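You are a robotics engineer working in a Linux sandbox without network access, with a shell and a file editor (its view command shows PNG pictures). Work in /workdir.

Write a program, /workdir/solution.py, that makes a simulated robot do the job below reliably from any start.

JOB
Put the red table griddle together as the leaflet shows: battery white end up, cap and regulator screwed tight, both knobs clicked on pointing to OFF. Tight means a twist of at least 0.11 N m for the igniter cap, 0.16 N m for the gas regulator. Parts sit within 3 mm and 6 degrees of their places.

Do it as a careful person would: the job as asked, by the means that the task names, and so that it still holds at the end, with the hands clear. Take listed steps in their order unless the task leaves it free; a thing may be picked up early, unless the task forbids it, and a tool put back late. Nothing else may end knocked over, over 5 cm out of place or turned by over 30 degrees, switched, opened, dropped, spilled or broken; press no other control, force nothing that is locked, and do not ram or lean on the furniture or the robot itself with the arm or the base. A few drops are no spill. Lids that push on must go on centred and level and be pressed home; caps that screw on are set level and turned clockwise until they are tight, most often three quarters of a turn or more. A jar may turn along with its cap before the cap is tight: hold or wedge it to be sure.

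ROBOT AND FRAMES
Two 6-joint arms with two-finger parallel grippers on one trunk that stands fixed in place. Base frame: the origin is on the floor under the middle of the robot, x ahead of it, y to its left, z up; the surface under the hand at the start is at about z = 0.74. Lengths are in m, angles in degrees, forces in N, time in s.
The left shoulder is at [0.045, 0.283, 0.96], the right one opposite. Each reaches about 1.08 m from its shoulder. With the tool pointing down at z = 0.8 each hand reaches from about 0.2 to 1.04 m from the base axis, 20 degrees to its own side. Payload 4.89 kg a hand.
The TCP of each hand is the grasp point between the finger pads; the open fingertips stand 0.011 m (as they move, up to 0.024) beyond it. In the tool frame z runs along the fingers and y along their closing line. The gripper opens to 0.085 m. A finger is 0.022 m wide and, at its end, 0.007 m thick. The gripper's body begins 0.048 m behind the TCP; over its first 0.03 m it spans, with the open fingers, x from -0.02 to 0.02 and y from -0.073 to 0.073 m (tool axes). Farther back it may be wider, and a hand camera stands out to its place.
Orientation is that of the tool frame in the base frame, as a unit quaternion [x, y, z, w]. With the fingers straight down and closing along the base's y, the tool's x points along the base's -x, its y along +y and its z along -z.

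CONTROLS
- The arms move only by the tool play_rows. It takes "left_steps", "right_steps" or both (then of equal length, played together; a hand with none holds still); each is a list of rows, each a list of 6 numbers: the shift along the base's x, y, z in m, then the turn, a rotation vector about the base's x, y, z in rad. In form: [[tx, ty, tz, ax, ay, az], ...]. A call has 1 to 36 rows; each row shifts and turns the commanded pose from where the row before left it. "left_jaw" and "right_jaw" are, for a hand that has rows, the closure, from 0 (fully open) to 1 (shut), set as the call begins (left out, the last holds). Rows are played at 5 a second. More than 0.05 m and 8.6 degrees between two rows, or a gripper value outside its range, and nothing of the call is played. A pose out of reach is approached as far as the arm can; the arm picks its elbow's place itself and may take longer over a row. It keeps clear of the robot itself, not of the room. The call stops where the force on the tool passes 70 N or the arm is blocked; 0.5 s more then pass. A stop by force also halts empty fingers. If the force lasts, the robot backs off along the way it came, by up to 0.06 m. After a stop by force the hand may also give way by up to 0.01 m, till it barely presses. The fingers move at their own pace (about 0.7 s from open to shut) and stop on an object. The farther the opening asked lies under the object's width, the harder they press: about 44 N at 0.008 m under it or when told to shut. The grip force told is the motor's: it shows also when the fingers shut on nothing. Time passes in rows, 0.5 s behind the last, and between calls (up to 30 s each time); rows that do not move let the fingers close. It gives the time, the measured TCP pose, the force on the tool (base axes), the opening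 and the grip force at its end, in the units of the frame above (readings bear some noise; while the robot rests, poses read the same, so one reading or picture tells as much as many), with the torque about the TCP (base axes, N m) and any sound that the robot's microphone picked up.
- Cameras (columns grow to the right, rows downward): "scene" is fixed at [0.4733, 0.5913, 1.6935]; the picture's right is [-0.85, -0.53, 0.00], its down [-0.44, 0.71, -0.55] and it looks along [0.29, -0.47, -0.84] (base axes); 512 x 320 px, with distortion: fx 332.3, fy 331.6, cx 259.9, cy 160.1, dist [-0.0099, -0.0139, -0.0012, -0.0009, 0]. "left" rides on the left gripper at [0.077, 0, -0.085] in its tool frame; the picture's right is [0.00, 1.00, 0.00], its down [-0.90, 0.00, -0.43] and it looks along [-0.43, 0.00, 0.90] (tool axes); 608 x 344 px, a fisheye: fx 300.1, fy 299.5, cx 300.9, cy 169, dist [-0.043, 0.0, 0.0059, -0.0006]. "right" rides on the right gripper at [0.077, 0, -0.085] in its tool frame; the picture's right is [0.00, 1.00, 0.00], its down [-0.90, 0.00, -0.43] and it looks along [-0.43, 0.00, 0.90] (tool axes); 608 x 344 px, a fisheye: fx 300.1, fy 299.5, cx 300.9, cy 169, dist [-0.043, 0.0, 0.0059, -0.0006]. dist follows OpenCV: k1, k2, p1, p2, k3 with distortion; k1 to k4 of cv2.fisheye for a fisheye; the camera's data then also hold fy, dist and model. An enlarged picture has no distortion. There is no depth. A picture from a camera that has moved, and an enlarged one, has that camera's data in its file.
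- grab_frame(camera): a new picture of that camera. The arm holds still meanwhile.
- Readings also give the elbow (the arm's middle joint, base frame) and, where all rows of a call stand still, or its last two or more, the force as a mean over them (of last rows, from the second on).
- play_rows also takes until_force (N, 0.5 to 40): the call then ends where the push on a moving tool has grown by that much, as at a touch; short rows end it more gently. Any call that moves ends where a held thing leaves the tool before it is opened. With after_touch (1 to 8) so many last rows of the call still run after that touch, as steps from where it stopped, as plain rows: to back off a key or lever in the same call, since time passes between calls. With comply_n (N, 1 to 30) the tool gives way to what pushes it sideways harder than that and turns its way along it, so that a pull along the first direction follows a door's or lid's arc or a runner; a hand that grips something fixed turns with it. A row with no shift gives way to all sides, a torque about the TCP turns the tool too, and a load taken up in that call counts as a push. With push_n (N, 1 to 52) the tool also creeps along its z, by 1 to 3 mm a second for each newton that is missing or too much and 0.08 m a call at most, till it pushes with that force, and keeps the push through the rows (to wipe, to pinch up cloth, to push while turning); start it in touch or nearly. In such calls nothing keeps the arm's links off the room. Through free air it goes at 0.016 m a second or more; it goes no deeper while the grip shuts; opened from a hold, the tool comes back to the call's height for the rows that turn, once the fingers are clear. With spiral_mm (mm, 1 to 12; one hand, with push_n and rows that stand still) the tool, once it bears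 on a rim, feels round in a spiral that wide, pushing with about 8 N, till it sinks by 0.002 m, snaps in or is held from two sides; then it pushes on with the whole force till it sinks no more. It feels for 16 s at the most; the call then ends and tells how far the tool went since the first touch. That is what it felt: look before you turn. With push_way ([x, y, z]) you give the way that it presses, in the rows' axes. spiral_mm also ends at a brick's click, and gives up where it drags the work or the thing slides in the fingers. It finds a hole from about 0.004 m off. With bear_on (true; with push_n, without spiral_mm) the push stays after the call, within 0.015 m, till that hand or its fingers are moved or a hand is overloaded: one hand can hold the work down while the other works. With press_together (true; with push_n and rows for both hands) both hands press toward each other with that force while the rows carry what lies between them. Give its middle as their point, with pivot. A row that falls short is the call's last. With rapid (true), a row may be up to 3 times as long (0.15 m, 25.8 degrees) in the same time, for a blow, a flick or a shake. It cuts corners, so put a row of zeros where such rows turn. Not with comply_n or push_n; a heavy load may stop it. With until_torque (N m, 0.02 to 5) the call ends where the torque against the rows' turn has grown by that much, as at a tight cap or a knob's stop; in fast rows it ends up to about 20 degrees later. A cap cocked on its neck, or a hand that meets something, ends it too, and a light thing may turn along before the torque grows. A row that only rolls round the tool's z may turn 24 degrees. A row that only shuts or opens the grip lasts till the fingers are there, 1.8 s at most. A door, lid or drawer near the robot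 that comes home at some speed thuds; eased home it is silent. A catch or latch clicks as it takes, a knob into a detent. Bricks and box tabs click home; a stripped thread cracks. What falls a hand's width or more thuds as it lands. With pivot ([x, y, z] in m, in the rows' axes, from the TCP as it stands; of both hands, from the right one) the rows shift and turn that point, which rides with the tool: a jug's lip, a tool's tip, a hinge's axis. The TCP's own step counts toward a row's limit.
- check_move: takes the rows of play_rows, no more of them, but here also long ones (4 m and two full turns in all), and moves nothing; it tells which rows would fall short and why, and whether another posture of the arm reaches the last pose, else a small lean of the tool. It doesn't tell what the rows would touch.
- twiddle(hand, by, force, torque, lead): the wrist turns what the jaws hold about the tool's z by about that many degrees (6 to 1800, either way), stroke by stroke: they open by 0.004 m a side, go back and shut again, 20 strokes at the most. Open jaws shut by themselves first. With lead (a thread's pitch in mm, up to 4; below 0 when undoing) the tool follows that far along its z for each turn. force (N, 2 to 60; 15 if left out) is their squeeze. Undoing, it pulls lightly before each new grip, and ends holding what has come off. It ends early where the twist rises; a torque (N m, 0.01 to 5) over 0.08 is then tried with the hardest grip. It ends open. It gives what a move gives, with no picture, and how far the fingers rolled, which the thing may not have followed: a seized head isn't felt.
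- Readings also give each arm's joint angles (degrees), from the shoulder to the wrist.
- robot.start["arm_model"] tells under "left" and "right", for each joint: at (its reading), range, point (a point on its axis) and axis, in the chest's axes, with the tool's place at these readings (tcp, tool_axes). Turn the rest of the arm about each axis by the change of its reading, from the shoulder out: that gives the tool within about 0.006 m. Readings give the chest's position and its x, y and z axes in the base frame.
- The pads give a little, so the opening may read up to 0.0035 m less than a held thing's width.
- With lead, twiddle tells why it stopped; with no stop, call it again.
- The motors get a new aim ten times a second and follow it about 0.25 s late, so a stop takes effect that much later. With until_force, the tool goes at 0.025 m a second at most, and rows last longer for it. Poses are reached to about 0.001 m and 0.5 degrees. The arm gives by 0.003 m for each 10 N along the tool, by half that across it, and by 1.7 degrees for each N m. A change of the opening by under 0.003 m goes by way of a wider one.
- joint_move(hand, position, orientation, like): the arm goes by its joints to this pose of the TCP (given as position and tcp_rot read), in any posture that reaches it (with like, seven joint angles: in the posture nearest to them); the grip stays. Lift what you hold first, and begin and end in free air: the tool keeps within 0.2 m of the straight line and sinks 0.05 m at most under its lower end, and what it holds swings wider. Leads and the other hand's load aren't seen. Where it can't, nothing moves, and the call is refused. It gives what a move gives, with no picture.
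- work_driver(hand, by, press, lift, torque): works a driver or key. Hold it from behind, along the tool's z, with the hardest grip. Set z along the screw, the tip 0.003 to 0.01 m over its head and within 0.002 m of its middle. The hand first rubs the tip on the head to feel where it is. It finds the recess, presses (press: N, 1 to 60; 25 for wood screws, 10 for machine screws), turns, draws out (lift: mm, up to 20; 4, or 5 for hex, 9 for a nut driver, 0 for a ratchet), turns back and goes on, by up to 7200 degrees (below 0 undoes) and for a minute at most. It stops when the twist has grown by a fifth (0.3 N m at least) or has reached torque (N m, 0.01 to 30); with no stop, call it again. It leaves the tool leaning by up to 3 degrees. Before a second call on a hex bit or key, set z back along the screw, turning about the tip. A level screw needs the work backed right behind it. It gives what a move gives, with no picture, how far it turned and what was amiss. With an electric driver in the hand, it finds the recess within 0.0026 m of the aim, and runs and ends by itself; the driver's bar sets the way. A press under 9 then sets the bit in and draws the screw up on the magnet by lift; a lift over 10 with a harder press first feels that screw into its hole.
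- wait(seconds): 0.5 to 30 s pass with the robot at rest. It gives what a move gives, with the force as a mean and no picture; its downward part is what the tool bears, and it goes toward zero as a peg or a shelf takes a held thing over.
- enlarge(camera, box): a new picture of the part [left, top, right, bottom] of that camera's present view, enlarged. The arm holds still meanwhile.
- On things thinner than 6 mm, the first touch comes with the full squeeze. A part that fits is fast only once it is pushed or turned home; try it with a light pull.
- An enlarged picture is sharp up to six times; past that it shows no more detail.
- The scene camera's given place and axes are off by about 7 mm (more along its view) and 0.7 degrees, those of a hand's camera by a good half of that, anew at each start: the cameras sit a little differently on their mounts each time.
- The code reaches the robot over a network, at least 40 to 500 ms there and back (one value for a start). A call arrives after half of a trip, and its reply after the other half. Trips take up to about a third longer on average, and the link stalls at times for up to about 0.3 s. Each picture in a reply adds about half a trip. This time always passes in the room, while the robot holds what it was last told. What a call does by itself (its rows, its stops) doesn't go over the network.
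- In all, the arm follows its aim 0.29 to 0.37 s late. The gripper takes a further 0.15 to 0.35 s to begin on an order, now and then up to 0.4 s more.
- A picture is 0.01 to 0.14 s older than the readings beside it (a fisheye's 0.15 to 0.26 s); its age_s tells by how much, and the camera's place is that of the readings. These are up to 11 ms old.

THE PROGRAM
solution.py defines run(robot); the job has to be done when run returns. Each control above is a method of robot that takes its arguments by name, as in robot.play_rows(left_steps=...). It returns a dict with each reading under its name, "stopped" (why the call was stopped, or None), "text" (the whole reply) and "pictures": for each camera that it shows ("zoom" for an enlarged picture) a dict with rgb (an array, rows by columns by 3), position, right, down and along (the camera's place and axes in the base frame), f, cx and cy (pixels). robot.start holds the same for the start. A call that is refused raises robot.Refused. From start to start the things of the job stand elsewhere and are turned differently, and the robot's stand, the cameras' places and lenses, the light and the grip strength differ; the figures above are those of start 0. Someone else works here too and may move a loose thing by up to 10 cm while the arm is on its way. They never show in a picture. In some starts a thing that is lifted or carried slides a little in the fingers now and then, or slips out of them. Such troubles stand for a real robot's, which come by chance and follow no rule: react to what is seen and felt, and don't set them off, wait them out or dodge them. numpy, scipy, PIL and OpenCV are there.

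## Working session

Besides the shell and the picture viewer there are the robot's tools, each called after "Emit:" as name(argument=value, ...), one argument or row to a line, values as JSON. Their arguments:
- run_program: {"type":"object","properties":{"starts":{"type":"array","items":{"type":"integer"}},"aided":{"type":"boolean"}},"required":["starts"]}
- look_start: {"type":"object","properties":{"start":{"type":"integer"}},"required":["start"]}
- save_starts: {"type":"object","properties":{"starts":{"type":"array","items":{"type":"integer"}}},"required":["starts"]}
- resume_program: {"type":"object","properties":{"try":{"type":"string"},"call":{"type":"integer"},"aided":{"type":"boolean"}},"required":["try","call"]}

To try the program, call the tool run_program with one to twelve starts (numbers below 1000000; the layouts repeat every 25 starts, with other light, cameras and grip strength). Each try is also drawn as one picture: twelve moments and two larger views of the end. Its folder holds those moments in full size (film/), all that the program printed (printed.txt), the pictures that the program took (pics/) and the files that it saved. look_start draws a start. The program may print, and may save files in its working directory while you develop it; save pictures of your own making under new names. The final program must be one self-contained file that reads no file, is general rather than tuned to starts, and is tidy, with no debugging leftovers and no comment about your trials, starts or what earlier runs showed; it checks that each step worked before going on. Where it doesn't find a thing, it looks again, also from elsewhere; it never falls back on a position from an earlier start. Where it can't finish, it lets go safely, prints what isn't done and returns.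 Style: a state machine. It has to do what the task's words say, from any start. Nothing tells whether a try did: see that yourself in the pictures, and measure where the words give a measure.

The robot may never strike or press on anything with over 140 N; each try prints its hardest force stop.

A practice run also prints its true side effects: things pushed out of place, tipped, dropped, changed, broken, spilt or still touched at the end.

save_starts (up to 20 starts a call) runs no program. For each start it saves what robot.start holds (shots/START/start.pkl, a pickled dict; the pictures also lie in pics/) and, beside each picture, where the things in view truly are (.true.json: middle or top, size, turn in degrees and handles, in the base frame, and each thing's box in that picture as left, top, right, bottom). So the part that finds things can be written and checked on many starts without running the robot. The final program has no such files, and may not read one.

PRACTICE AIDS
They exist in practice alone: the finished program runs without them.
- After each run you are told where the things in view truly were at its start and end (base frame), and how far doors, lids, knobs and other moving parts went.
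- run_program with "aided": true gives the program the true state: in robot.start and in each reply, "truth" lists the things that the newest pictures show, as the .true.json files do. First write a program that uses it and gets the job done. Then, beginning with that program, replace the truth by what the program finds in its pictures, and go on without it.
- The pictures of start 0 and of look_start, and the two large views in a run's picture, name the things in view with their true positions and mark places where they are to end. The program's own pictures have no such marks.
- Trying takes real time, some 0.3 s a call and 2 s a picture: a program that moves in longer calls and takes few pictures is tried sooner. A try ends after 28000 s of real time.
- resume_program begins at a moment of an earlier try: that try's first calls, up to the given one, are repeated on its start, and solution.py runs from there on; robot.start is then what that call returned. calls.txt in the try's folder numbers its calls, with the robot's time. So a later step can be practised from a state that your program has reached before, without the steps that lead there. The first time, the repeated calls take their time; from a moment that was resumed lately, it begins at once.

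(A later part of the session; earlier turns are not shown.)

```bash
cd /workdir/dev; cat src/a_geometry.py src/b_shapes.py
```

```text
import copy
import enum
import itertools
import re
from dataclasses import dataclass, replace
from functools import cached_property, lru_cache, partial
from operator import attrgetter

import cv2
import numpy as np
from scipy.spatial import ConvexHull
from scipy.spatial.transform import Rotation

inv = np.linalg.inv
norm = np.linalg.norm


# ---------------------------------------------------------------- poses
# A pose is a 4 x 4 matrix. Lengths are in mm and angles in degrees throughout.

def motion(v):
    """The pose for a shift v[:3] and a rotation vector v[3:]."""
    pose = np.eye(4)
    pose[:3, :3] = cv2.Rodrigues(np.radians(np.array(v[3:], float)))[0]
    pose[:3, 3] = v[:3]
    return pose


def shift(x=0, y=0, z=0):
    return motion([x, y, z, 0, 0, 0])


def turn(x=0, y=0, z=0):
    return motion([0, 0, 0, x, y, z])


DOWN = turn(y=180)


def rotvec(pose):
    return np.degrees(cv2.Rodrigues(np.ascontiguousarray(pose[:3, :3]))[0].ravel())


def moved(pose, points):
    return np.asarray(points, float) @ pose[:3, :3].T + pose[:3, 3]


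def about(point, v):
    """The motion v taken about a point."""
    return shift(*point) @ motion(v) @ shift(*-np.asarray(point, float))


def unit(v):
    return v / (norm(v, axis=-1, keepdims=True) + 1e-12)


def angle(a, b):
    return float(np.degrees(np.arccos(np.clip(unit(a) @ unit(b), -1, 1))))


def grid(*axes):
    return np.array(list(itertools.product(*axes)), float)


def steps(reach, step):
    return np.arange(-reach, reach + step / 2, step)


def depth_in(polygon, points):
    """How far the points lie inside a convex polygon, seen from above."""
    inward = unit(np.roll(polygon, -1, 0) - polygon)[:, ::-1] * [-1, 1]
    return (points[:, :2] @ inward.T - (polygon * inward).sum(1)).min(1)


# ---------------------------------------------------------------- solids

TABLE, GREY, RED, ORANGE, BRASS, WOOD, BLUE, DARK, SHINY = range(9)


class Solid:
    """A convex solid between two polygons, maybe with bores that are open at the top."""

    def __init__(self, low, high, colour, smooth=False, creases=(True, True), bores=()):
        self.low, self.high, self.colour = low, high, colour
        self.smooth, self.creases, self.bores = smooth, creases, bores
        around = np.roll(low, -1, 0) - low
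        self.sides = unit(np.cross(around, high - low))
        self.up = unit(np.cross(around[0], around[1]))
        self.normals = np.vstack([self.sides, -self.up, self.up])
        self.levels = (self.normals * np.vstack([low, low[0], high[0]])).sum(1)
        corners = np.vstack([low, high])
        self.centre = corners.mean(0)
        self.radius = norm(corners - self.centre, axis=1).max()

    def placed(self, pose):
        return Solid(moved(pose, self.low), moved(pose, self.high), self.colour, self.smooth, self.creases,
                     [bore.placed(pose) for bore in self.bores])

    def edges(self, inside=False):
        """Each edge as its ends, the normals of its two faces, and whether it is a crease."""
        sides = -self.sides if inside else self.sides
        for i, side in enumerate(sides):
            yield self.low[i - 1], self.low[i], sides[i - 1], self.up if inside else -self.up, self.creases[0]
            yield self.high[i - 1], self.high[i], sides[i - 1], self.up, self.creases[1]
            yield self.low[i], self.high[i], sides[i - 1], side, not self.smooth
        for bore in self.bores:
            yield from bore.edges(True)

    def span(self, eye, rays, margin, faces=None):
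        rate = rays @ self.normals[:faces].T + 1e-12
        reach = (self.levels[:faces] - margin - self.normals[:faces] @ eye) / rate
        return np.where(rate < 0, reach, 0).max(1), np.where(rate > 0, reach, np.inf).min(1)

    def hit(self, eye, rays, margin):
        """How far each ray goes till it meets the solid, shrunk by margin."""
        enter, leave = self.span(eye, rays, margin)
        for bore in self.bores:
            first, last = bore.span(eye, rays, -margin, -1)
            enter = np.where((first <= enter) & (enter <= last), last, enter)
        return np.where(enter < leave, enter, np.inf)

    def distance(self, points):
        gap = (points @ self.normals.T - self.levels).max(1)
        for bore in self.bores:
            gap = np.maximum(gap, -(points @ bore.normals[:-1].T - bore.levels[:-1]).max(1))
        return gap


def box(x, y, z, colour=GREY, **more):
    (x0, x1), (y0, y1) = sorted(x), sorted(y)
    return Solid(*(np.array([[x0, y0, h], [x1, y0, h], [x1, y1, h], [x0, y1, h]], float) for h in z), colour, **more)


def tub(core, radius, z, colour=GREY, **more):
    """A tapering box with round corners; core holds the half sizes between the corners' centres."""
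    a = np.radians([quarter + part for quarter in range(0, 360, 90) for part in (0, 30, 60, 90)])
    centres = np.repeat([[1, 1], [-1, 1], [-1, -1], [1, -1]], 4, 0) * core
    rings = [np.c_[centres + r * np.c_[np.cos(a), np.sin(a)], np.full(16, h)] for r, h in zip(radius, z)]
    return Solid(*rings, colour, smooth=True, **more)


def rod(at, radius, z, colour=GREY, facets=32, frame=np.eye(4), **more):
    """A cylinder, or with two radii a cone, along the z of frame."""
    a = np.linspace(0, 2 * np.pi, facets, endpoint=False)
    rings = [moved(frame, np.c_[at[0] + r * np.cos(a), at[1] + r * np.sin(a), np.full(facets, h)])
             for r, h in zip(np.broadcast_to(radius, 2), z)]
    return Solid(*rings, colour, smooth=facets > 8, **more)


class Shape:
    """Solids that move as one, with points along their edges."""

    def __init__(self, solids, spacing=2.0, edges=()):
        self.solids, self.colours, rows = solids, [solid.colour for solid in solids], []
        for a, b, left, right, crease in itertools.chain(edges, *(solid.edges() for solid in solids)):
            count = int(np.ceil(norm(b - a) / spacing))
            along = (np.arange(count)[:, None] + 0.5) / count
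            rows.append(np.c_[a + along * (b - a), np.tile(np.r_[unit(b - a), left, right, crease], (count, 1))])
        self.points, self.tangents, self.left, self.right, crease = np.split(np.vstack(rows), [3, 6, 9, 12], 1)
        self.crease = crease[:, 0] > 0
        self.centre = (self.points.min(0) + self.points.max(0)) / 2
        self.radius = norm(self.points - self.centre, axis=1).max()
        self.hull = self.points[np.unique(np.round(self.points / 3), axis=0, return_index=True)[1]]

    @cached_property
    def corners(self):
        return self.hull[ConvexHull(self.hull).vertices]

    def lowest(self, poses):
        return (poses[..., 2, :3] @ self.corners.T).min(-1) + poses[..., 2, 3]

    def cast(self, pose, eye, rays, margin=0.0):
        """The length and the colour of each ray's first hit."""
        eye, rays = moved(inv(pose), eye), rays @ pose[:3, :3]
        depth, colour = np.full(len(rays), np.inf), np.full(len(rays), TABLE)
        for solid in self.solids:
            to = solid.centre - eye
            near = np.flatnonzero(to @ to - (rays @ to) ** 2 < (solid.radius + 3) ** 2)
            if len(near):
                hit = solid.hit(eye, rays[near], margin)
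                closer = hit < depth[near]
                depth[near[closer]], colour[near[closer]] = hit[closer], solid.colour
        return depth, colour

    def outline(self, pose, eye):
        """The edge points that can be seen from the eye, as indices."""
        to = moved(inv(pose), eye) - self.points
        left, right = (to * self.left).sum(1) > 0, (to * self.right).sum(1) > 0
        index = np.flatnonzero((left != right) | (left & self.crease))
        rays = moved(pose, self.points[index]) - eye
        return index[self.cast(pose, eye, unit(rays), 0.2)[0] > norm(rays, axis=1)]

    def distance(self, pose, points, within=30.0):
        """The gap between each point and the shape, as far as it is under within."""
        points, gaps = moved(inv(pose), points), np.full(len(points), float(within))
        close = np.flatnonzero(norm(points - self.centre, axis=1) < self.radius + within)
        for solid in self.solids:
            near = close[norm(points[close] - solid.centre, axis=1) < solid.radius + within]
            if len(near):
                gaps[near] = np.minimum(gaps[near], solid.distance(points[near]))
        return gaps


def clearance(a, pose_a, b, pose_b, within=30.0):
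    if norm(moved(pose_a, a.centre) - moved(pose_b, b.centre)) > a.radius + b.radius + within:
        return within
    return min(b.distance(pose_b, moved(pose_a, a.hull), within).min(),
               a.distance(pose_a, moved(pose_b, b.hull), within).min())


# ---------------------------------------------------------------- the things
# Each frame lies at the middle of the thing's foot. The body's x points to its back, its y to its left.

def body_shape():
    solids = [
        box((-90, 90), (-139.9, 139.9), (12, 69.6), RED, bores=[box((-87, 87), (-137, 137), (15, 69.6))]),
        box((-87, 87), (-137, 137), (14, 16.3)),
        box((-70, 70), (-110, 110), (0, 12), DARK),
        box((-169.4, -90), (-139.9, 139.9), (12, 46), RED),
        box((90, 101), (-59.6, 129.6), (30, 55.3), RED, bores=[box((93.5, 97.9), (-55.7, 125.7), (34, 55.3))]),
        box((90, 145.7), (-132.4, -71.8), (22, 37.6), bores=[box((93, 141.7), (-128.4, -75.8), (25, 37.6))]),
        rod((-133, 110), 9.9, (46, 58), DARK, bores=[rod((-133, 110), 7.4, (46, 58))]),
        rod((-133, -110), 11.4, (46, 49.8), BRASS, facets=6),
        rod((-133, -110), 4.85, (49.8, 61), BRASS, facets=16)]
    for side in (1, -1):
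        solids += [
            box((-64.6, 64.6), (139.9 * side, 151 * side), (30, 55.3), RED,
                bores=[box((-60.7, 60.7), (143.5 * side, 147.9 * side), (34, 55.3))]),
            rod((-133, 43 * side), 19.3, (46, 48)),
            rod((-133, 43 * side), 2.7, (48, 59.3), BRASS, facets=12)]
        for end, pin in ((-1, (4, 2.6)), (1, (2.2, 1.3))):
            post = (72 * end, 122 * side)
            solids += [
                rod(post, 9.1, (16, 82), bores=[rod(post, 4.8, (66, 82))]),
                box((60.8 * end, 83 * end), (46 * side, 74 * side), (16, 33.7)),
                rod((72 * end, 60 * side), pin, (33.7, 42.8), facets=12)]
    return Shape(solids, 3)


def guard_shape(length):
    return Shape([box((-1.5, 1.5), (-length / 2, length / 2), (0, 52), SHINY)])


def plate_shape():
    solids = [
        box((-90, 90), (-138, 138), (12, 17), DARK, creases=(True, False)),
        box((-90, -87), (-138, 138), (12, 23), DARK),
        box((87, 90), (-87, 138), (12, 38), DARK),
        box((87, 90), (-138, -117), (12, 38), DARK),
        box((89, 112), (-117, -87), (14, 17))]
    for side in (1, -1):
        solids.append(box((-90, 90), (135 * side, 138 * side), (12, 38), DARK))
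        solids += [rod((72 * end, 122 * side), 4, (0, 12), DARK, facets=12) for end in (1, -1)]
    return Shape(solids, 3)


ALONG_X = shift(z=9) @ turn(y=90)
BURNER_SHAPE = Shape([
    rod((0, 0), 9, (-36, 62), frame=ALONG_X),
    rod((0, 0), 9, (-62, -36), BRASS, frame=ALONG_X),
    box((-83, -61), (-12, 12), (0, 3), bores=[rod((-72, 0), 5, (0, 3))]),
    box((61, 83), (-12, 12), (0, 3), bores=[rod((72, 0), 3.5, (0, 3))])])
BATTERY_SHAPE = Shape([rod((0, 0), 7, (0, 35.5), BLUE), rod((0, 0), 7, (35.5, 48.5)), rod((0, 0), 2.6, (48.5, 50))])
HOLDER_SHAPE = Shape([box((-22, 22), (-22, 22), (0, 20), WOOD, bores=[rod((0, 0), 8.4, (6, 20))])])
CAP_SHAPE = Shape([
    rod((0, 0), 14, (-19.1, 0), ORANGE, frame=DOWN, creases=(False, True), bores=[rod((0, 0), 10.6, (-17, 0), frame=DOWN)]),
    rod((0, 0), 10.5, (15, 17), DARK, creases=(False, False)),
    rod((0, 0), (13.7, 13.2), (18.7, 20), ORANGE, creases=(False, False))])
REGULATOR_SHAPE = Shape([
    rod((0, 0), 11.5, (0, 17), BRASS),
    rod((0, 0), 18, (17, 35.3), creases=(True, False)),
    rod((0, 0), (17.6, 6), (35, 39.4), creases=(False, False)),
    rod((0, 0), 6, (39, 50), creases=(False, True))])
KNOB_SHAPE = Shape([
    rod((0, 0), 17.8, (0, 14), DARK, creases=(True, False)),
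    rod((0, 0), (17.5, 15), (13.7, 20), DARK, creases=(False, False)),
    box((1, 15.5), (-2, 2), (19.5, 20.5), ORANGE)])
CUP_SHAPE = Shape([tub((16, 19), (5.3, 7), (0.8, 39.7), SHINY, bores=[tub((16, 19), (3, 4.7), (2.6, 39.7))])])
BLOCK_SHAPE = Shape([box((-55, 55), (-100, 100), (0, 20), WOOD, bores=[
    box((x - 2.3, x + 2.3), (-half, half), (6, 20)) for x, half in ((-40, 61), (0, 61), (40, 91))])], 3)


# ---------------------------------------------------------------- the hand

CAMERA = shift(77, 0, -85) @ turn(y=-25.5) @ turn(z=90)


def fingertip(opening):
    """How far the fingertips stand beyond the TCP."""
    return 24 - 57.15 + np.sqrt(57.15 ** 2 - (opening / 2 - 5.6) ** 2) + opening / 200


def pads_shape(opening):
    """The sharp edges of the two pads, as the hand's camera sees them."""
    end, facing, edges = fingertip(opening) - 3.87, np.array([1.0, 0, -1]), []
    top, low = end - 34, end - 3.5
    for side in (1, -1):
        face, inner, outer = (side * (opening / 2 + y) for y in (0.02, 1.53, 6.65))
        for a, b in (((11, inner, top), (11, inner, low)), ((11, outer, top), (11, outer, low)),
                     ((11, inner, top), (11, outer, top)), ((11, face, end), (11, outer, end)),
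                     ((-10.8, face, top), (-10.8, face, low)), ((10, face, top), (-10, face, top)),
                     ((-10.8, face, top), (-10.8, face + 3.5 * side, top))):
            edges.append((np.array(a), np.array(b), facing, facing, True))
    return Shape([], 0.5, edges)


@lru_cache(maxsize=32)
def hand_shape(opening, whole=True):
    """The hand with its camera, or only the fingers."""
    tip, half, solids = fingertip(opening), opening / 2, []
    for side in (1, -1):
        elbow = 61 + half / 6
        rings = [box((-19.5, 19.5), (side * inner, side * outer), (z, z)).low for inner, outer, z in (
            (7, elbow, tip - 92), (half + 2, half + 32, tip - 49), (half + 2, half + 14, tip - 38))]
        solids += [
            box((-11, 11), (side * half, side * (half + 7)), (tip - 38, tip)),
            box((-8, 8), (side * (half + 7), side * (half + 13)), (tip - 38, tip - 8)),
            Solid(rings[0], rings[1], DARK), Solid(rings[1], rings[2], DARK)]
    if whole:
        solids += [rod((0, 0), 42, (-200, -64), facets=8), box((30, 100), (-22, 22), (-125, -78))]
    return Shape(solids, 4)
```

```bash
cd /workdir/dev; cat src/c_vision.py
```

```text
# ---------------------------------------------------------------- pictures

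TABLE_TOP = 740.2
RANDOM = np.random.default_rng(0)
SURE, LIKELY, FAINT = 0.85, 0.62, 0.45      # merits of a find
# How far a pose may be off along and about x, y and z. A search leaves alone what is under 1.
RESTING = np.array([3, 3, 0.4, 0.1, 0.1, 6])
RIDING = np.array([2, 2, 0.9, 2, 2, 0.9])
PINCHED = np.array([2, 0.2, 2, 0.9, 4, 0.9])
TUMBLED = np.array([3, 3, 3, 6, 6, 6])
# Red over green and blue over green, as logarithms against the table's, for each colour but DARK.
HUES = np.float32([[0, 0], [0.12, 0.17], [0.9, 0.07], [0.62, -0.6], [0.36, -0.8], [0.3, -0.15], [-0.35, 0.58]])
# How well the colour seen (column) speaks for the colour due (row).
ALIKE = np.array([
    [1.0, 0.0, 0.0, 0.0, 0.0, 0.0, 0.0, 0.0],
    [0.0, 1.0, 0.0, 0.0, 0.0, 0.2, 0.0, 0.5],
    [0.0, 0.0, 1.0, 0.0, 0.0, 0.0, 0.0, 0.5],
    [0.0, 0.0, 0.4, 1.0, 0.3, 0.7, 0.0, 0.0],
    [0.0, 0.0, 0.0, 0.6, 1.0, 0.5, 0.0, 0.0],
    [0.0, 0.0, 0.0, 0.0, 0.0, 1.0, 0.0, 0.0],
    [0.0, 0.0, 0.0, 0.0, 0.0, 0.0, 1.0, 0.0],
    [0.0, 0.3, 0.0, 0.0, 0.0, 0.0, 0.0, 1.0],
    [0.3, 1.0, 0.3, 0.0, 0.0, 0.6, 0.0, 0.9]])
# Points spread evenly through the unit cube.
SCATTER = np.arange(1, 5001)[:, None] * 1.2207440846 ** -np.arange(1, 4) % 1


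@lru_cache(maxsize=8192)
def sketch(shape, x, y, z, scale):
    """Points on a shape, round it, on its edges and a little along these, as seen from one side; with their colours."""
    eye, band = shape.centre + unit(np.array([x, y, z])) * np.exp(scale / 2.5), 4 + shape.radius / 12
    count, home = 240 if shape.radius > 100 else 80, np.eye(4)
    low, high = shape.points.min(0) - band, shape.points.max(0) + band
    rays = unit(low + (high - low) * SCATTER[:14 * count] - eye)
    depth, colour = shape.cast(home, eye, rays)
    depth = np.where(np.isfinite(depth), depth, shape.cast(home, eye, rays, -band)[0] + band)
    weight, edges = np.bincount(colour)[colour] ** -0.6 * np.isfinite(depth), shape.outline(home, eye)
    shares = (np.arange(count) + 0.5) / count
    picks = np.concatenate([np.searchsorted(total, shares * total[-1]) for total in
                            (np.cumsum(weight * (colour != TABLE)), np.cumsum(weight * (colour == TABLE)))])
    edges = edges[(shares * len(edges)).astype(int)] if len(edges) else np.zeros(count, int)
    points = np.vstack([eye + rays[picks] * np.minimum(depth[picks, None], 999),
                        shape.points[edges], shape.points[edges] + shape.tangents[edges]])
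    return np.float32(points).reshape(4, count, 3), colour[picks[:count]]


class View:
    """A picture from a hand's camera. mount is that camera's pose on the tool, tint the table's hue in it."""

    def __init__(self, picture, mount, tint=None):
        given = np.eye(4)
        u, _, vt = np.linalg.svd(np.c_[picture['right'], picture['down'], picture['along']])
        given[:3, :3], given[:3, 3] = u @ vt, np.array(picture['position']) * 1000
        self.tool = given @ inv(CAMERA)
        self.camera = self.tool @ mount
        self.eye = self.camera[:3, 3]
        self.focal, self.middle = float(picture['f']), np.float32([picture['cx'], picture['cy']])
        self.hiders = []
        self.rgb = cv2.GaussianBlur(picture['rgb'].astype(np.float32), (0, 0), 0.6)
        self.size = np.array(self.rgb.shape[1::-1])
        self.contrast = np.sqrt(self.rgb + 4) @ np.float32([[6, 22, 11], [6, -22, 11], [6, 0, -22]])
        self.tint, self.labels = self.colours(tint)
        self.edges = self.find_edges()
        self.uncovered = np.zeros_like(self.labels)

    def colours(self, tint):
        """The table's hue, found here if not given, and each pixel's colour."""
        logs = np.log(self.rgb + 8)
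        hue, light = logs[..., ::2] - logs[..., 1:2], logs.mean(2)
        if tint is None:
            green = -hue.sum(2)
            low, high = np.percentile(green, [86, 94])
            tint = np.median(hue[(green >= low) & (green <= high)], 0)
        labels = (((hue - tint)[..., None, :] - HUES) ** 2).sum(3).argmin(2)
        table = np.r_[light[labels == TABLE], light[labels == RED] + 0.5, light.mean()]
        labels[np.median(table) - light > np.array([9, 0.55, 1, 1, 9, 9, 9])[labels]] = DARK
        return tint, np.uint8(labels)

    def find_edges(self):
        """For each of eight directions, the pixels on an edge that runs that way."""
        smooth = cv2.GaussianBlur(self.contrast, (0, 0), 1.3)
        slope = cv2.Sobel(smooth, -1, 1, 0) + 1j * cv2.Sobel(smooth, -1, 0, 1)
        slope = np.sqrt((slope ** 2).sum(2)) * 10
        edges = cv2.Canny(np.int16(slope.real), np.int16(slope.imag), 90, 150, L2gradient=True) > 0
        return np.array([edges & (np.abs(np.cos(np.angle(slope) - way)) < 0.36) for way in np.arange(8) * np.pi / 8])

    @cached_property
    def to_edge(self):
        return np.dstack([cv2.distanceTransform(np.uint8(~edges), cv2.DIST_L2, 3) for edges in self.edges])

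    def for_hunting(self, on_table):
        """The same view without the known shapes' edges and without what lies off the table."""
        view, known = copy.copy(self), np.zeros(self.edges.shape, np.uint8)
        for shape, pose, _ in self.hiders:
            _, pixels, normals = self.edge_points(shape, pose)
            along = 5 * normals[:, ::-1] * [1, -1]
            for way, mask in enumerate(known):
                near = np.abs(normals @ [np.cos(way * np.pi / 8), np.sin(way * np.pi / 8)]) < 0.6
                cv2.polylines(mask, np.int32(np.stack([pixels - along, pixels + along], 1)[near]), False, 1, 7)
        view.edges = self.edges & (known == 0)
        vars(view).pop('to_edge', None)
        view.uncovered = cv2.dilate((self.edges & known).max(0), np.ones((7, 7)))
        (free, odd), rays = self.backdrop, self.rays(self.lattice())
        ground = self.eye + rays * ((TABLE_TOP - self.eye[2]) / np.minimum(rays[:, 2], -0.01))[:, None]
        view.backdrop = np.where((free < np.inf) | (self.as_picture(on_table(ground)) > 0), free, 0), odd
        return view

    def among(self, hiders):
        """The same view with more known shapes in it, each as (shape, pose, margin)."""
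        view = copy.copy(self)
        view.hiders = self.hiders + hiders
        vars(view).pop('backdrop', None)
        return view

    def project(self, points):
        return self.pixels(moved(inv(self.camera), points))

    def pixels(self, local):
        return self.middle + self.focal * local[..., :2] / np.maximum(local[..., 2:], 1)

    def rays(self, pixels):
        return unit(np.c_[(pixels - self.middle) / self.focal, np.ones(len(pixels))]) @ self.camera[:3, :3].T

    def cast(self, rays):
        """How far the sight is free of known shapes along each ray, and the colour that is due there."""
        free, due = np.full(len(rays), np.inf), np.full(len(rays), TABLE)
        for shape, pose, margin in self.hiders:
            depth, colour = shape.cast(pose, self.eye, rays, -margin)
            due = np.where(depth + 2 * margin < free, colour, due)
            free = np.minimum(free, depth + 2 * margin)
        return free, due

    def lattice(self):
        return grid(*(np.arange(2, size, 4) for size in self.size))

    def as_picture(self, values):
        """A picture from one value for each pixel of the lattice."""
        coarse = np.float32(values).reshape(len(range(2, self.size[0], 4)), -1).T
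        return cv2.resize(coarse, tuple(self.size), interpolation=cv2.INTER_NEAREST)

    @cached_property
    def backdrop(self):
        """Two pictures: how far the sight is free, and how little the known shapes explain the colour seen."""
        free, due = map(self.as_picture, self.cast(self.rays(self.lattice())))
        return np.pad(free[1:-1, 1:-1], 1), np.float32(1 - ALIKE[due.astype(int), self.labels])

    def sees(self, points):
        pixels, rays = self.project(points), points - self.eye
        return ((pixels > 4) & (pixels < self.size - 5)).all(1) & (self.cast(unit(rays))[0] > norm(rays, axis=1))

    @staticmethod
    def sample(image, pixels):
        lots = np.array_split(np.clip(pixels, -10, 2000).astype(np.float32), len(pixels) // 30000 + 1)
        return np.concatenate([cv2.remap(image, lot, None, cv2.INTER_LINEAR, borderMode=cv2.BORDER_REPLICATE)
                               for lot in lots])

    def ground(self, wanted):
        """Where the rays of some of the wanted pixels meet a known shape or the table's plane."""
        rows, columns = np.nonzero(wanted[::4, ::4])
        rays = self.rays(4.0 * np.c_[columns, rows])
        depth = np.minimum(self.backdrop[0][4 * rows, 4 * columns], (TABLE_TOP - self.eye[2]) / rays[:, 2])
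        points = self.eye + rays * depth[:, None]
        return points[(rays[:, 2] < -0.45) & (points[:, 2] < TABLE_TOP + 100)]

    def bare_points(self, table):
        """Places where no known shape is in the way and the table is seen, or is not seen."""
        wanted = ((self.labels == TABLE) == table) & (self.backdrop[0] == np.inf)
        return self.ground(cv2.erode(np.uint8(wanted), np.ones((9, 9))))

    def odd_points(self, shape):
        """Places that show a colour of the shape where no known shape explains it, or beside an edge."""
        odd = cv2.erode(np.uint8(self.backdrop[1] > 0.45), np.ones((5, 5))) | (self.to_edge.min(2) < 1.2)
        return self.ground(odd & (ALIKE[shape.colours].max(0) > 0.8)[self.labels])

    def tally(self, shape, poses, slack):
        """For each pose, the shares that agree and that are seen: of the shape's colours, its ground and its edges."""
        poses = np.float32(inv(self.camera) @ poses)
        eyes = -(poses[:, None, :3, 3] @ poses[:, :3, :3])[:, 0] - shape.centre
        sides = np.round(np.c_[5 * unit(eyes), 2.5 * np.log(np.maximum(norm(eyes, axis=1), shape.radius + 50))])
        _, first, side = np.unique(sides @ [1, 16, 256, 4096], return_index=True, return_inverse=True)
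        points, colours = (np.array(lot)[side] for lot in zip(*(sketch(shape, *key) for key in sides[first])))
        points = points @ poses[:, None, :3, :3].swapaxes(2, 3) + poses[:, None, None, :3, 3]
        pixels, depth = self.pixels(points), np.sqrt(np.einsum('...i,...i', points[:, :3], points[:, :3]))
        at = np.clip(pixels[:, :3] + 0.5, 0, self.size - 1).astype(np.int32) @ np.int32([1, self.size[0]])
        (free, odd), labels = self.backdrop, self.labels.take(at[:, :2])
        along = pixels[:, 3] - pixels[:, 2]
        way = np.round(np.arctan2(along[..., 1], along[..., 0]) * 8 / np.pi).astype(np.int32) % 8
        miss = self.to_edge.take(8 * at[:, 2] + way) / (1.5 + slack * self.focal / depth[:, 2])
        blame = 0.5 + 0.4 * (ALIKE[shape.colours].max(0) == 1)
        alike = ALIKE[colours, labels[:, 0]] * (0.8 + 0.2 * odd.take(at[:, 0])) - 2.0 * self.uncovered.take(at[:, 0])
        agreed = np.stack([alike, 1 - blame[labels[:, 1]] * odd.take(at[:, 1]), 1 / (1 + miss ** 2)], 1)
        seen = free.take(at) > depth - 3 - slack
        return np.array([(agreed * seen).mean(2), seen.mean(2)])

    def edge_points(self, shape, pose):
        """The shape's edge points in view: their places, their pixels and the edges' normals there."""
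        index = shape.outline(pose, self.eye)
        points, tangents = moved(pose, shape.points[index]), shape.tangents[index] @ pose[:3, :3].T
        pixels = self.project(points)
        keep = np.flatnonzero(self.sees(points) & (np.abs((unit(points - self.eye) * tangents).sum(1)) < 0.96))
        keep = keep[np.unique(np.round(pixels[keep] / 3) @ [1, 1000], return_index=True)[1]]
        along = unit(self.project(points[keep] + 0.1 * tangents[keep]) - pixels[keep])
        return points[keep], pixels[keep], along[:, ::-1] * [1, -1]

    def edge_profiles(self, pixels, normals, reach):
        """The strength of an edge at each half pixel along the normals, up to reach either way."""
        line = pixels[:, None] + steps(reach + 3, 0.5)[:, None] * normals[:, None]
        beside = 1.3 * (normals[:, ::-1] * [1, -1])[:, None]
        profile = sum(self.sample(self.contrast, line + k * beside) for k in (-1, 0, 1)) / 3
        slope = cv2.filter2D(profile, -1, np.float32([[-0.06, -0.22, -0.38, 0, 0.38, 0.22, 0.06]]))
        return norm(slope, axis=2)[:, 6:-6]

    def nearest_edges(self, pixels, normals, reach):
        """The offset and the strength of the edge that best fits each point."""
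        strength, offsets = self.edge_profiles(pixels, normals, reach + 0.5), steps(reach, 0.5)
        before, here, after = strength[:, :-2], strength[:, 1:-1], strength[:, 2:]
        merit = ((here >= before) & (here > after)) * np.sqrt(here) * np.exp(-(offsets / reach) ** 2)
        best = np.arange(len(pixels)), merit.argmax(1)
        curve = np.minimum(before[best] - 2 * here[best] + after[best], -1e-6)
        between = np.clip(0.25 * (before[best] - after[best]) / curve, -0.5, 0.5)
        return offsets[best[1]] + between, here[best] * (merit[best] > 0)


def fit(shape, pose, views, spread, frame, reaches=(6, 4, 3, 2, 2)):
    """Draws a pose onto the edges in the views; gives it with the share of edge points that then lie on an edge.

    spread tells how far the pose may be off, as a motion in frame.
    """
    prior, spread, support = pose, np.array(spread, float), 0.0
    nudges = [frame @ motion(0.01 * axis) @ inv(frame) for axis in np.eye(6)]
    for reach in reaches:
        rows = [np.zeros((0, 8))]
        for view in views:
            points, pixels, normals = view.edge_points(shape, pose)
            if len(points):
                nudged = view.project(np.array([moved(nudge, points) for nudge in nudges]))
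                rows.append(np.c_[((nudged - pixels) * normals).sum(2).T / 0.01,
                                  np.transpose(view.nearest_edges(pixels, normals, reach))])
        rows = np.vstack(rows)
        if len(rows) < 8:
            return pose, 0.0
        rates, misses, weights = rows[:, :6], rows[:, 6], np.clip(rows[:, 7] / 8 - 0.2, 0, 1)
        off = inv(frame) @ pose @ inv(prior) @ frame
        step = np.zeros(6)
        for scale in reach * np.array([1, 0.6, 0.4, 0.3, 0.3]):
            trust = weights / (1 + ((misses - rates @ step) / scale) ** 2) ** 2 / (4 * reach)
            step = np.linalg.solve(rates.T @ (rates * trust[:, None]) + np.diag(spread ** -2),
                                   rates.T @ (trust * misses) - np.r_[off[:3, 3], rotvec(off)] / spread ** 2)
        pose = frame @ motion(step) @ inv(frame) @ pose
        support = float(np.mean((np.abs(misses - rates @ step) < 1.5) & (weights > 0.1)))
    return pose, support


def jiggled(shape, poses, size, spread, axes):
    """The poses, each moved at random by about size, in the directions about the axes that spread leaves free."""
    arms = np.sqrt(((shape.corners - shape.centre) ** 2 @ (1 - np.eye(3))).max(0))
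    moves = RANDOM.normal(0, size, (len(poses), 2, 3)) * (RANDOM.random((len(poses), 2, 3)) < 0.6)
    moves[:, 1] = (poses[:, :3, :3] @ (1.3 * moves[:, 1] / arms)[..., None])[..., 0]
    moves = (moves @ axes * (spread >= 1).reshape(2, 3)) @ axes.T
    middles = poses[:, :3, :3] @ shape.centre + poses[:, :3, 3] + moves[:, 0]
    poses = centred(shape, Rotation.from_rotvec(moves[:, 1]).as_matrix() @ poses[:, :3, :3], middles)
    poses[:, 2, 3] += np.maximum(TABLE_TOP - 1.5 - shape.lowest(poses), 0)
    return poses


def centred(shape, turns, middles):
    poses = np.tile(np.eye(4), (len(turns), 1, 1))
    poses[:, :3, :3], poses[:, :3, 3] = turns, middles - turns @ shape.centre
    return poses


def distinct(shape, poses, worth, count, apart):
    """The best poses that differ from each other."""
    marks = (poses[:, :3, :3] @ np.c_[shape.centre, shape.centre[:, None] + np.diag(np.ptp(shape.hull, axis=0)) / 2]
             + poses[:, :3, 3:]).reshape(len(poses), -1)
    order, kept = np.argsort(-worth)[:3000], []
    while len(order) and len(kept) < count:
        kept.append(order[0])
        order = order[norm(marks[order] - marks[order[0]], axis=1) > 2 * apart]
    return poses[kept]


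class Match:
    """Matches a shape with views. spread tells how far a pose may be off, along and about the axes."""

    def __init__(self, shape, views, spread, axes=np.eye(3)):
        self.shape, self.views, self.spread, self.axes = shape, views, spread, axes
        self.due = (0.5 if shape.radius < 60 else 0.25) * (1 + 0.4 * len(views))    # the share that has to be seen

    def tally(self, poses, slack):
        return np.concatenate([sum(view.tally(self.shape, lot, slack) for view in self.views)
                               for lot in np.array_split(poses, len(poses) // 1000 + 1)], 1)

    def shares(self, poses, slack):
        """What agrees, of what is seen. Too little seen counts against a pose."""
        agreed, seen = self.tally(poses, slack)
        return np.maximum(agreed, 0) / np.maximum(seen, self.due)

    def merits(self, poses, slack):
        return (self.shares(poses, slack) ** [0.5, 0.25, 0.5]).prod(1)

    def judge(self, pose):
        """Fits a pose and gives its merit, from 0 to 1, with it."""
        frame = shift(*moved(pose, self.shape.centre))
        frame[:3, :3] = self.axes
        pose, support = fit(self.shape, pose, self.views, self.spread, frame)
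        colours, ground, edges = self.shares(pose[None], 0)[0]
        return np.sqrt(colours * np.sqrt(ground) * min(support, 1.7 * edges)), pose

    def search(self, seeds, size, count, allowed=lambda poses: 1):
        """Lets the best count of the seed poses climb to what the views show, in steps of about size at first."""
        poses, worth = seeds, self.merits(seeds, size / 2) * allowed(seeds)
        for step, count in zip(np.geomspace(size, 0.7, 9), np.geomspace(count, 2 + count / 20, 9).round()):
            poses = distinct(self.shape, poses, worth, count, max(step, 3))
            for _ in range(3 if self.spread is TUMBLED else 1):
                tried = jiggled(self.shape, np.repeat(poses, 40, 0), step, self.spread, self.axes)
                tried[::40] = poses
                worth = (self.merits(tried, step / 2) * allowed(tried)).reshape(-1, 40)
                poses, worth = tried[worth.argmax(1) + 40 * np.arange(len(poses))], worth.max(1)
        return [self.judge(pose) for pose in poses]

    def near(self, pose):
        """The best find close to a pose, of which little may be in view. It leaves that pose only for a clear gain."""
        self.due = np.clip(0.85 * self.tally(pose[None], 0)[1, 0], self.due / 5, self.due)
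        size, here = max(3, self.shape.radius / 25), self.judge(pose)
        if here[0] > SURE:
            return here
        seeds = jiggled(self.shape, np.repeat(pose[None], 600, 0), 2 * size, self.spread, self.axes)
        there = best_of(self.search(seeds, size, 8))
        return there if there[0] > here[0] + 0.1 else here


def best_of(finds):
    return max(finds, key=lambda find: find[0], default=(0.0, None))


def pointer_turn(view, pose):
    """How far a knob's pointer is turned from where the knob's pose has it; None if it is not seen."""
    points = grid(steps(14, 0.25), steps(14, 0.25), [20.5])
    points = points[(norm(points[:, :2], axis=1) < 13.5) & view.sees(moved(pose, points))]
    if len(points) < 4000:
        return None
    warmth = view.sample(view.contrast, view.project(moved(pose, points))[:, None])[:, 0, 2]
    low, high = np.percentile(warmth, [50, 97])
    mark = points[warmth > (low + high) / 2, :2]
    sizes, axes = np.linalg.eigh(np.cov(mark.T))
    way = axes[:, 1] * np.sign(axes[:, 1] @ mark.mean(0))
    return float(np.degrees(np.arctan2(way[1], way[0]))) if 5 * sizes[0] < sizes[1] < 25 else None


def camera_mount(picture, opening):
    """The camera's pose on the tool, from the pads' light side faces; None if they are not made out."""
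    view, pads = View(picture, CAMERA), pads_shape(opening)
    tip, marks = fingertip(opening), []
    for side in (1, -1):
        marks += [(11, side * (opening / 2 + y), tip - z, sign) for z in range(12, 36, 4)
                  for y, sign in ((0.6, -1), (2.5, 1), (5.7, 1), (7.6, -1))]
        marks += [(11, side * (opening / 2 + y), tip - z, sign) for y in (2.5, 3.5, 4.5, 5.5)
                  for z, sign in ((39.2, -1), (36.5, 1))]
    marks = np.array(marks)
    offsets = grid(steps(15, 0.75), steps(15, 0.75), steps(18, 1.5)) @ view.camera[:3, :3].T
    light = view.sample(cv2.GaussianBlur(view.contrast.sum(2), (0, 0), 1.5),
                        view.project(moved(view.tool, marks[:, :3]) + offsets[:, None]))
    pose = shift(*offsets[(light @ marks[:, 3]).argmax()]) @ view.tool
    pose, support = fit(pads, pose, [view], [10, 10, 10, 1, 1, 1], shift(*moved(pose, pads.centre)), (4, 4, 3, 2, 2))
    return inv(pose) @ view.camera if support > 0.7 else None
```

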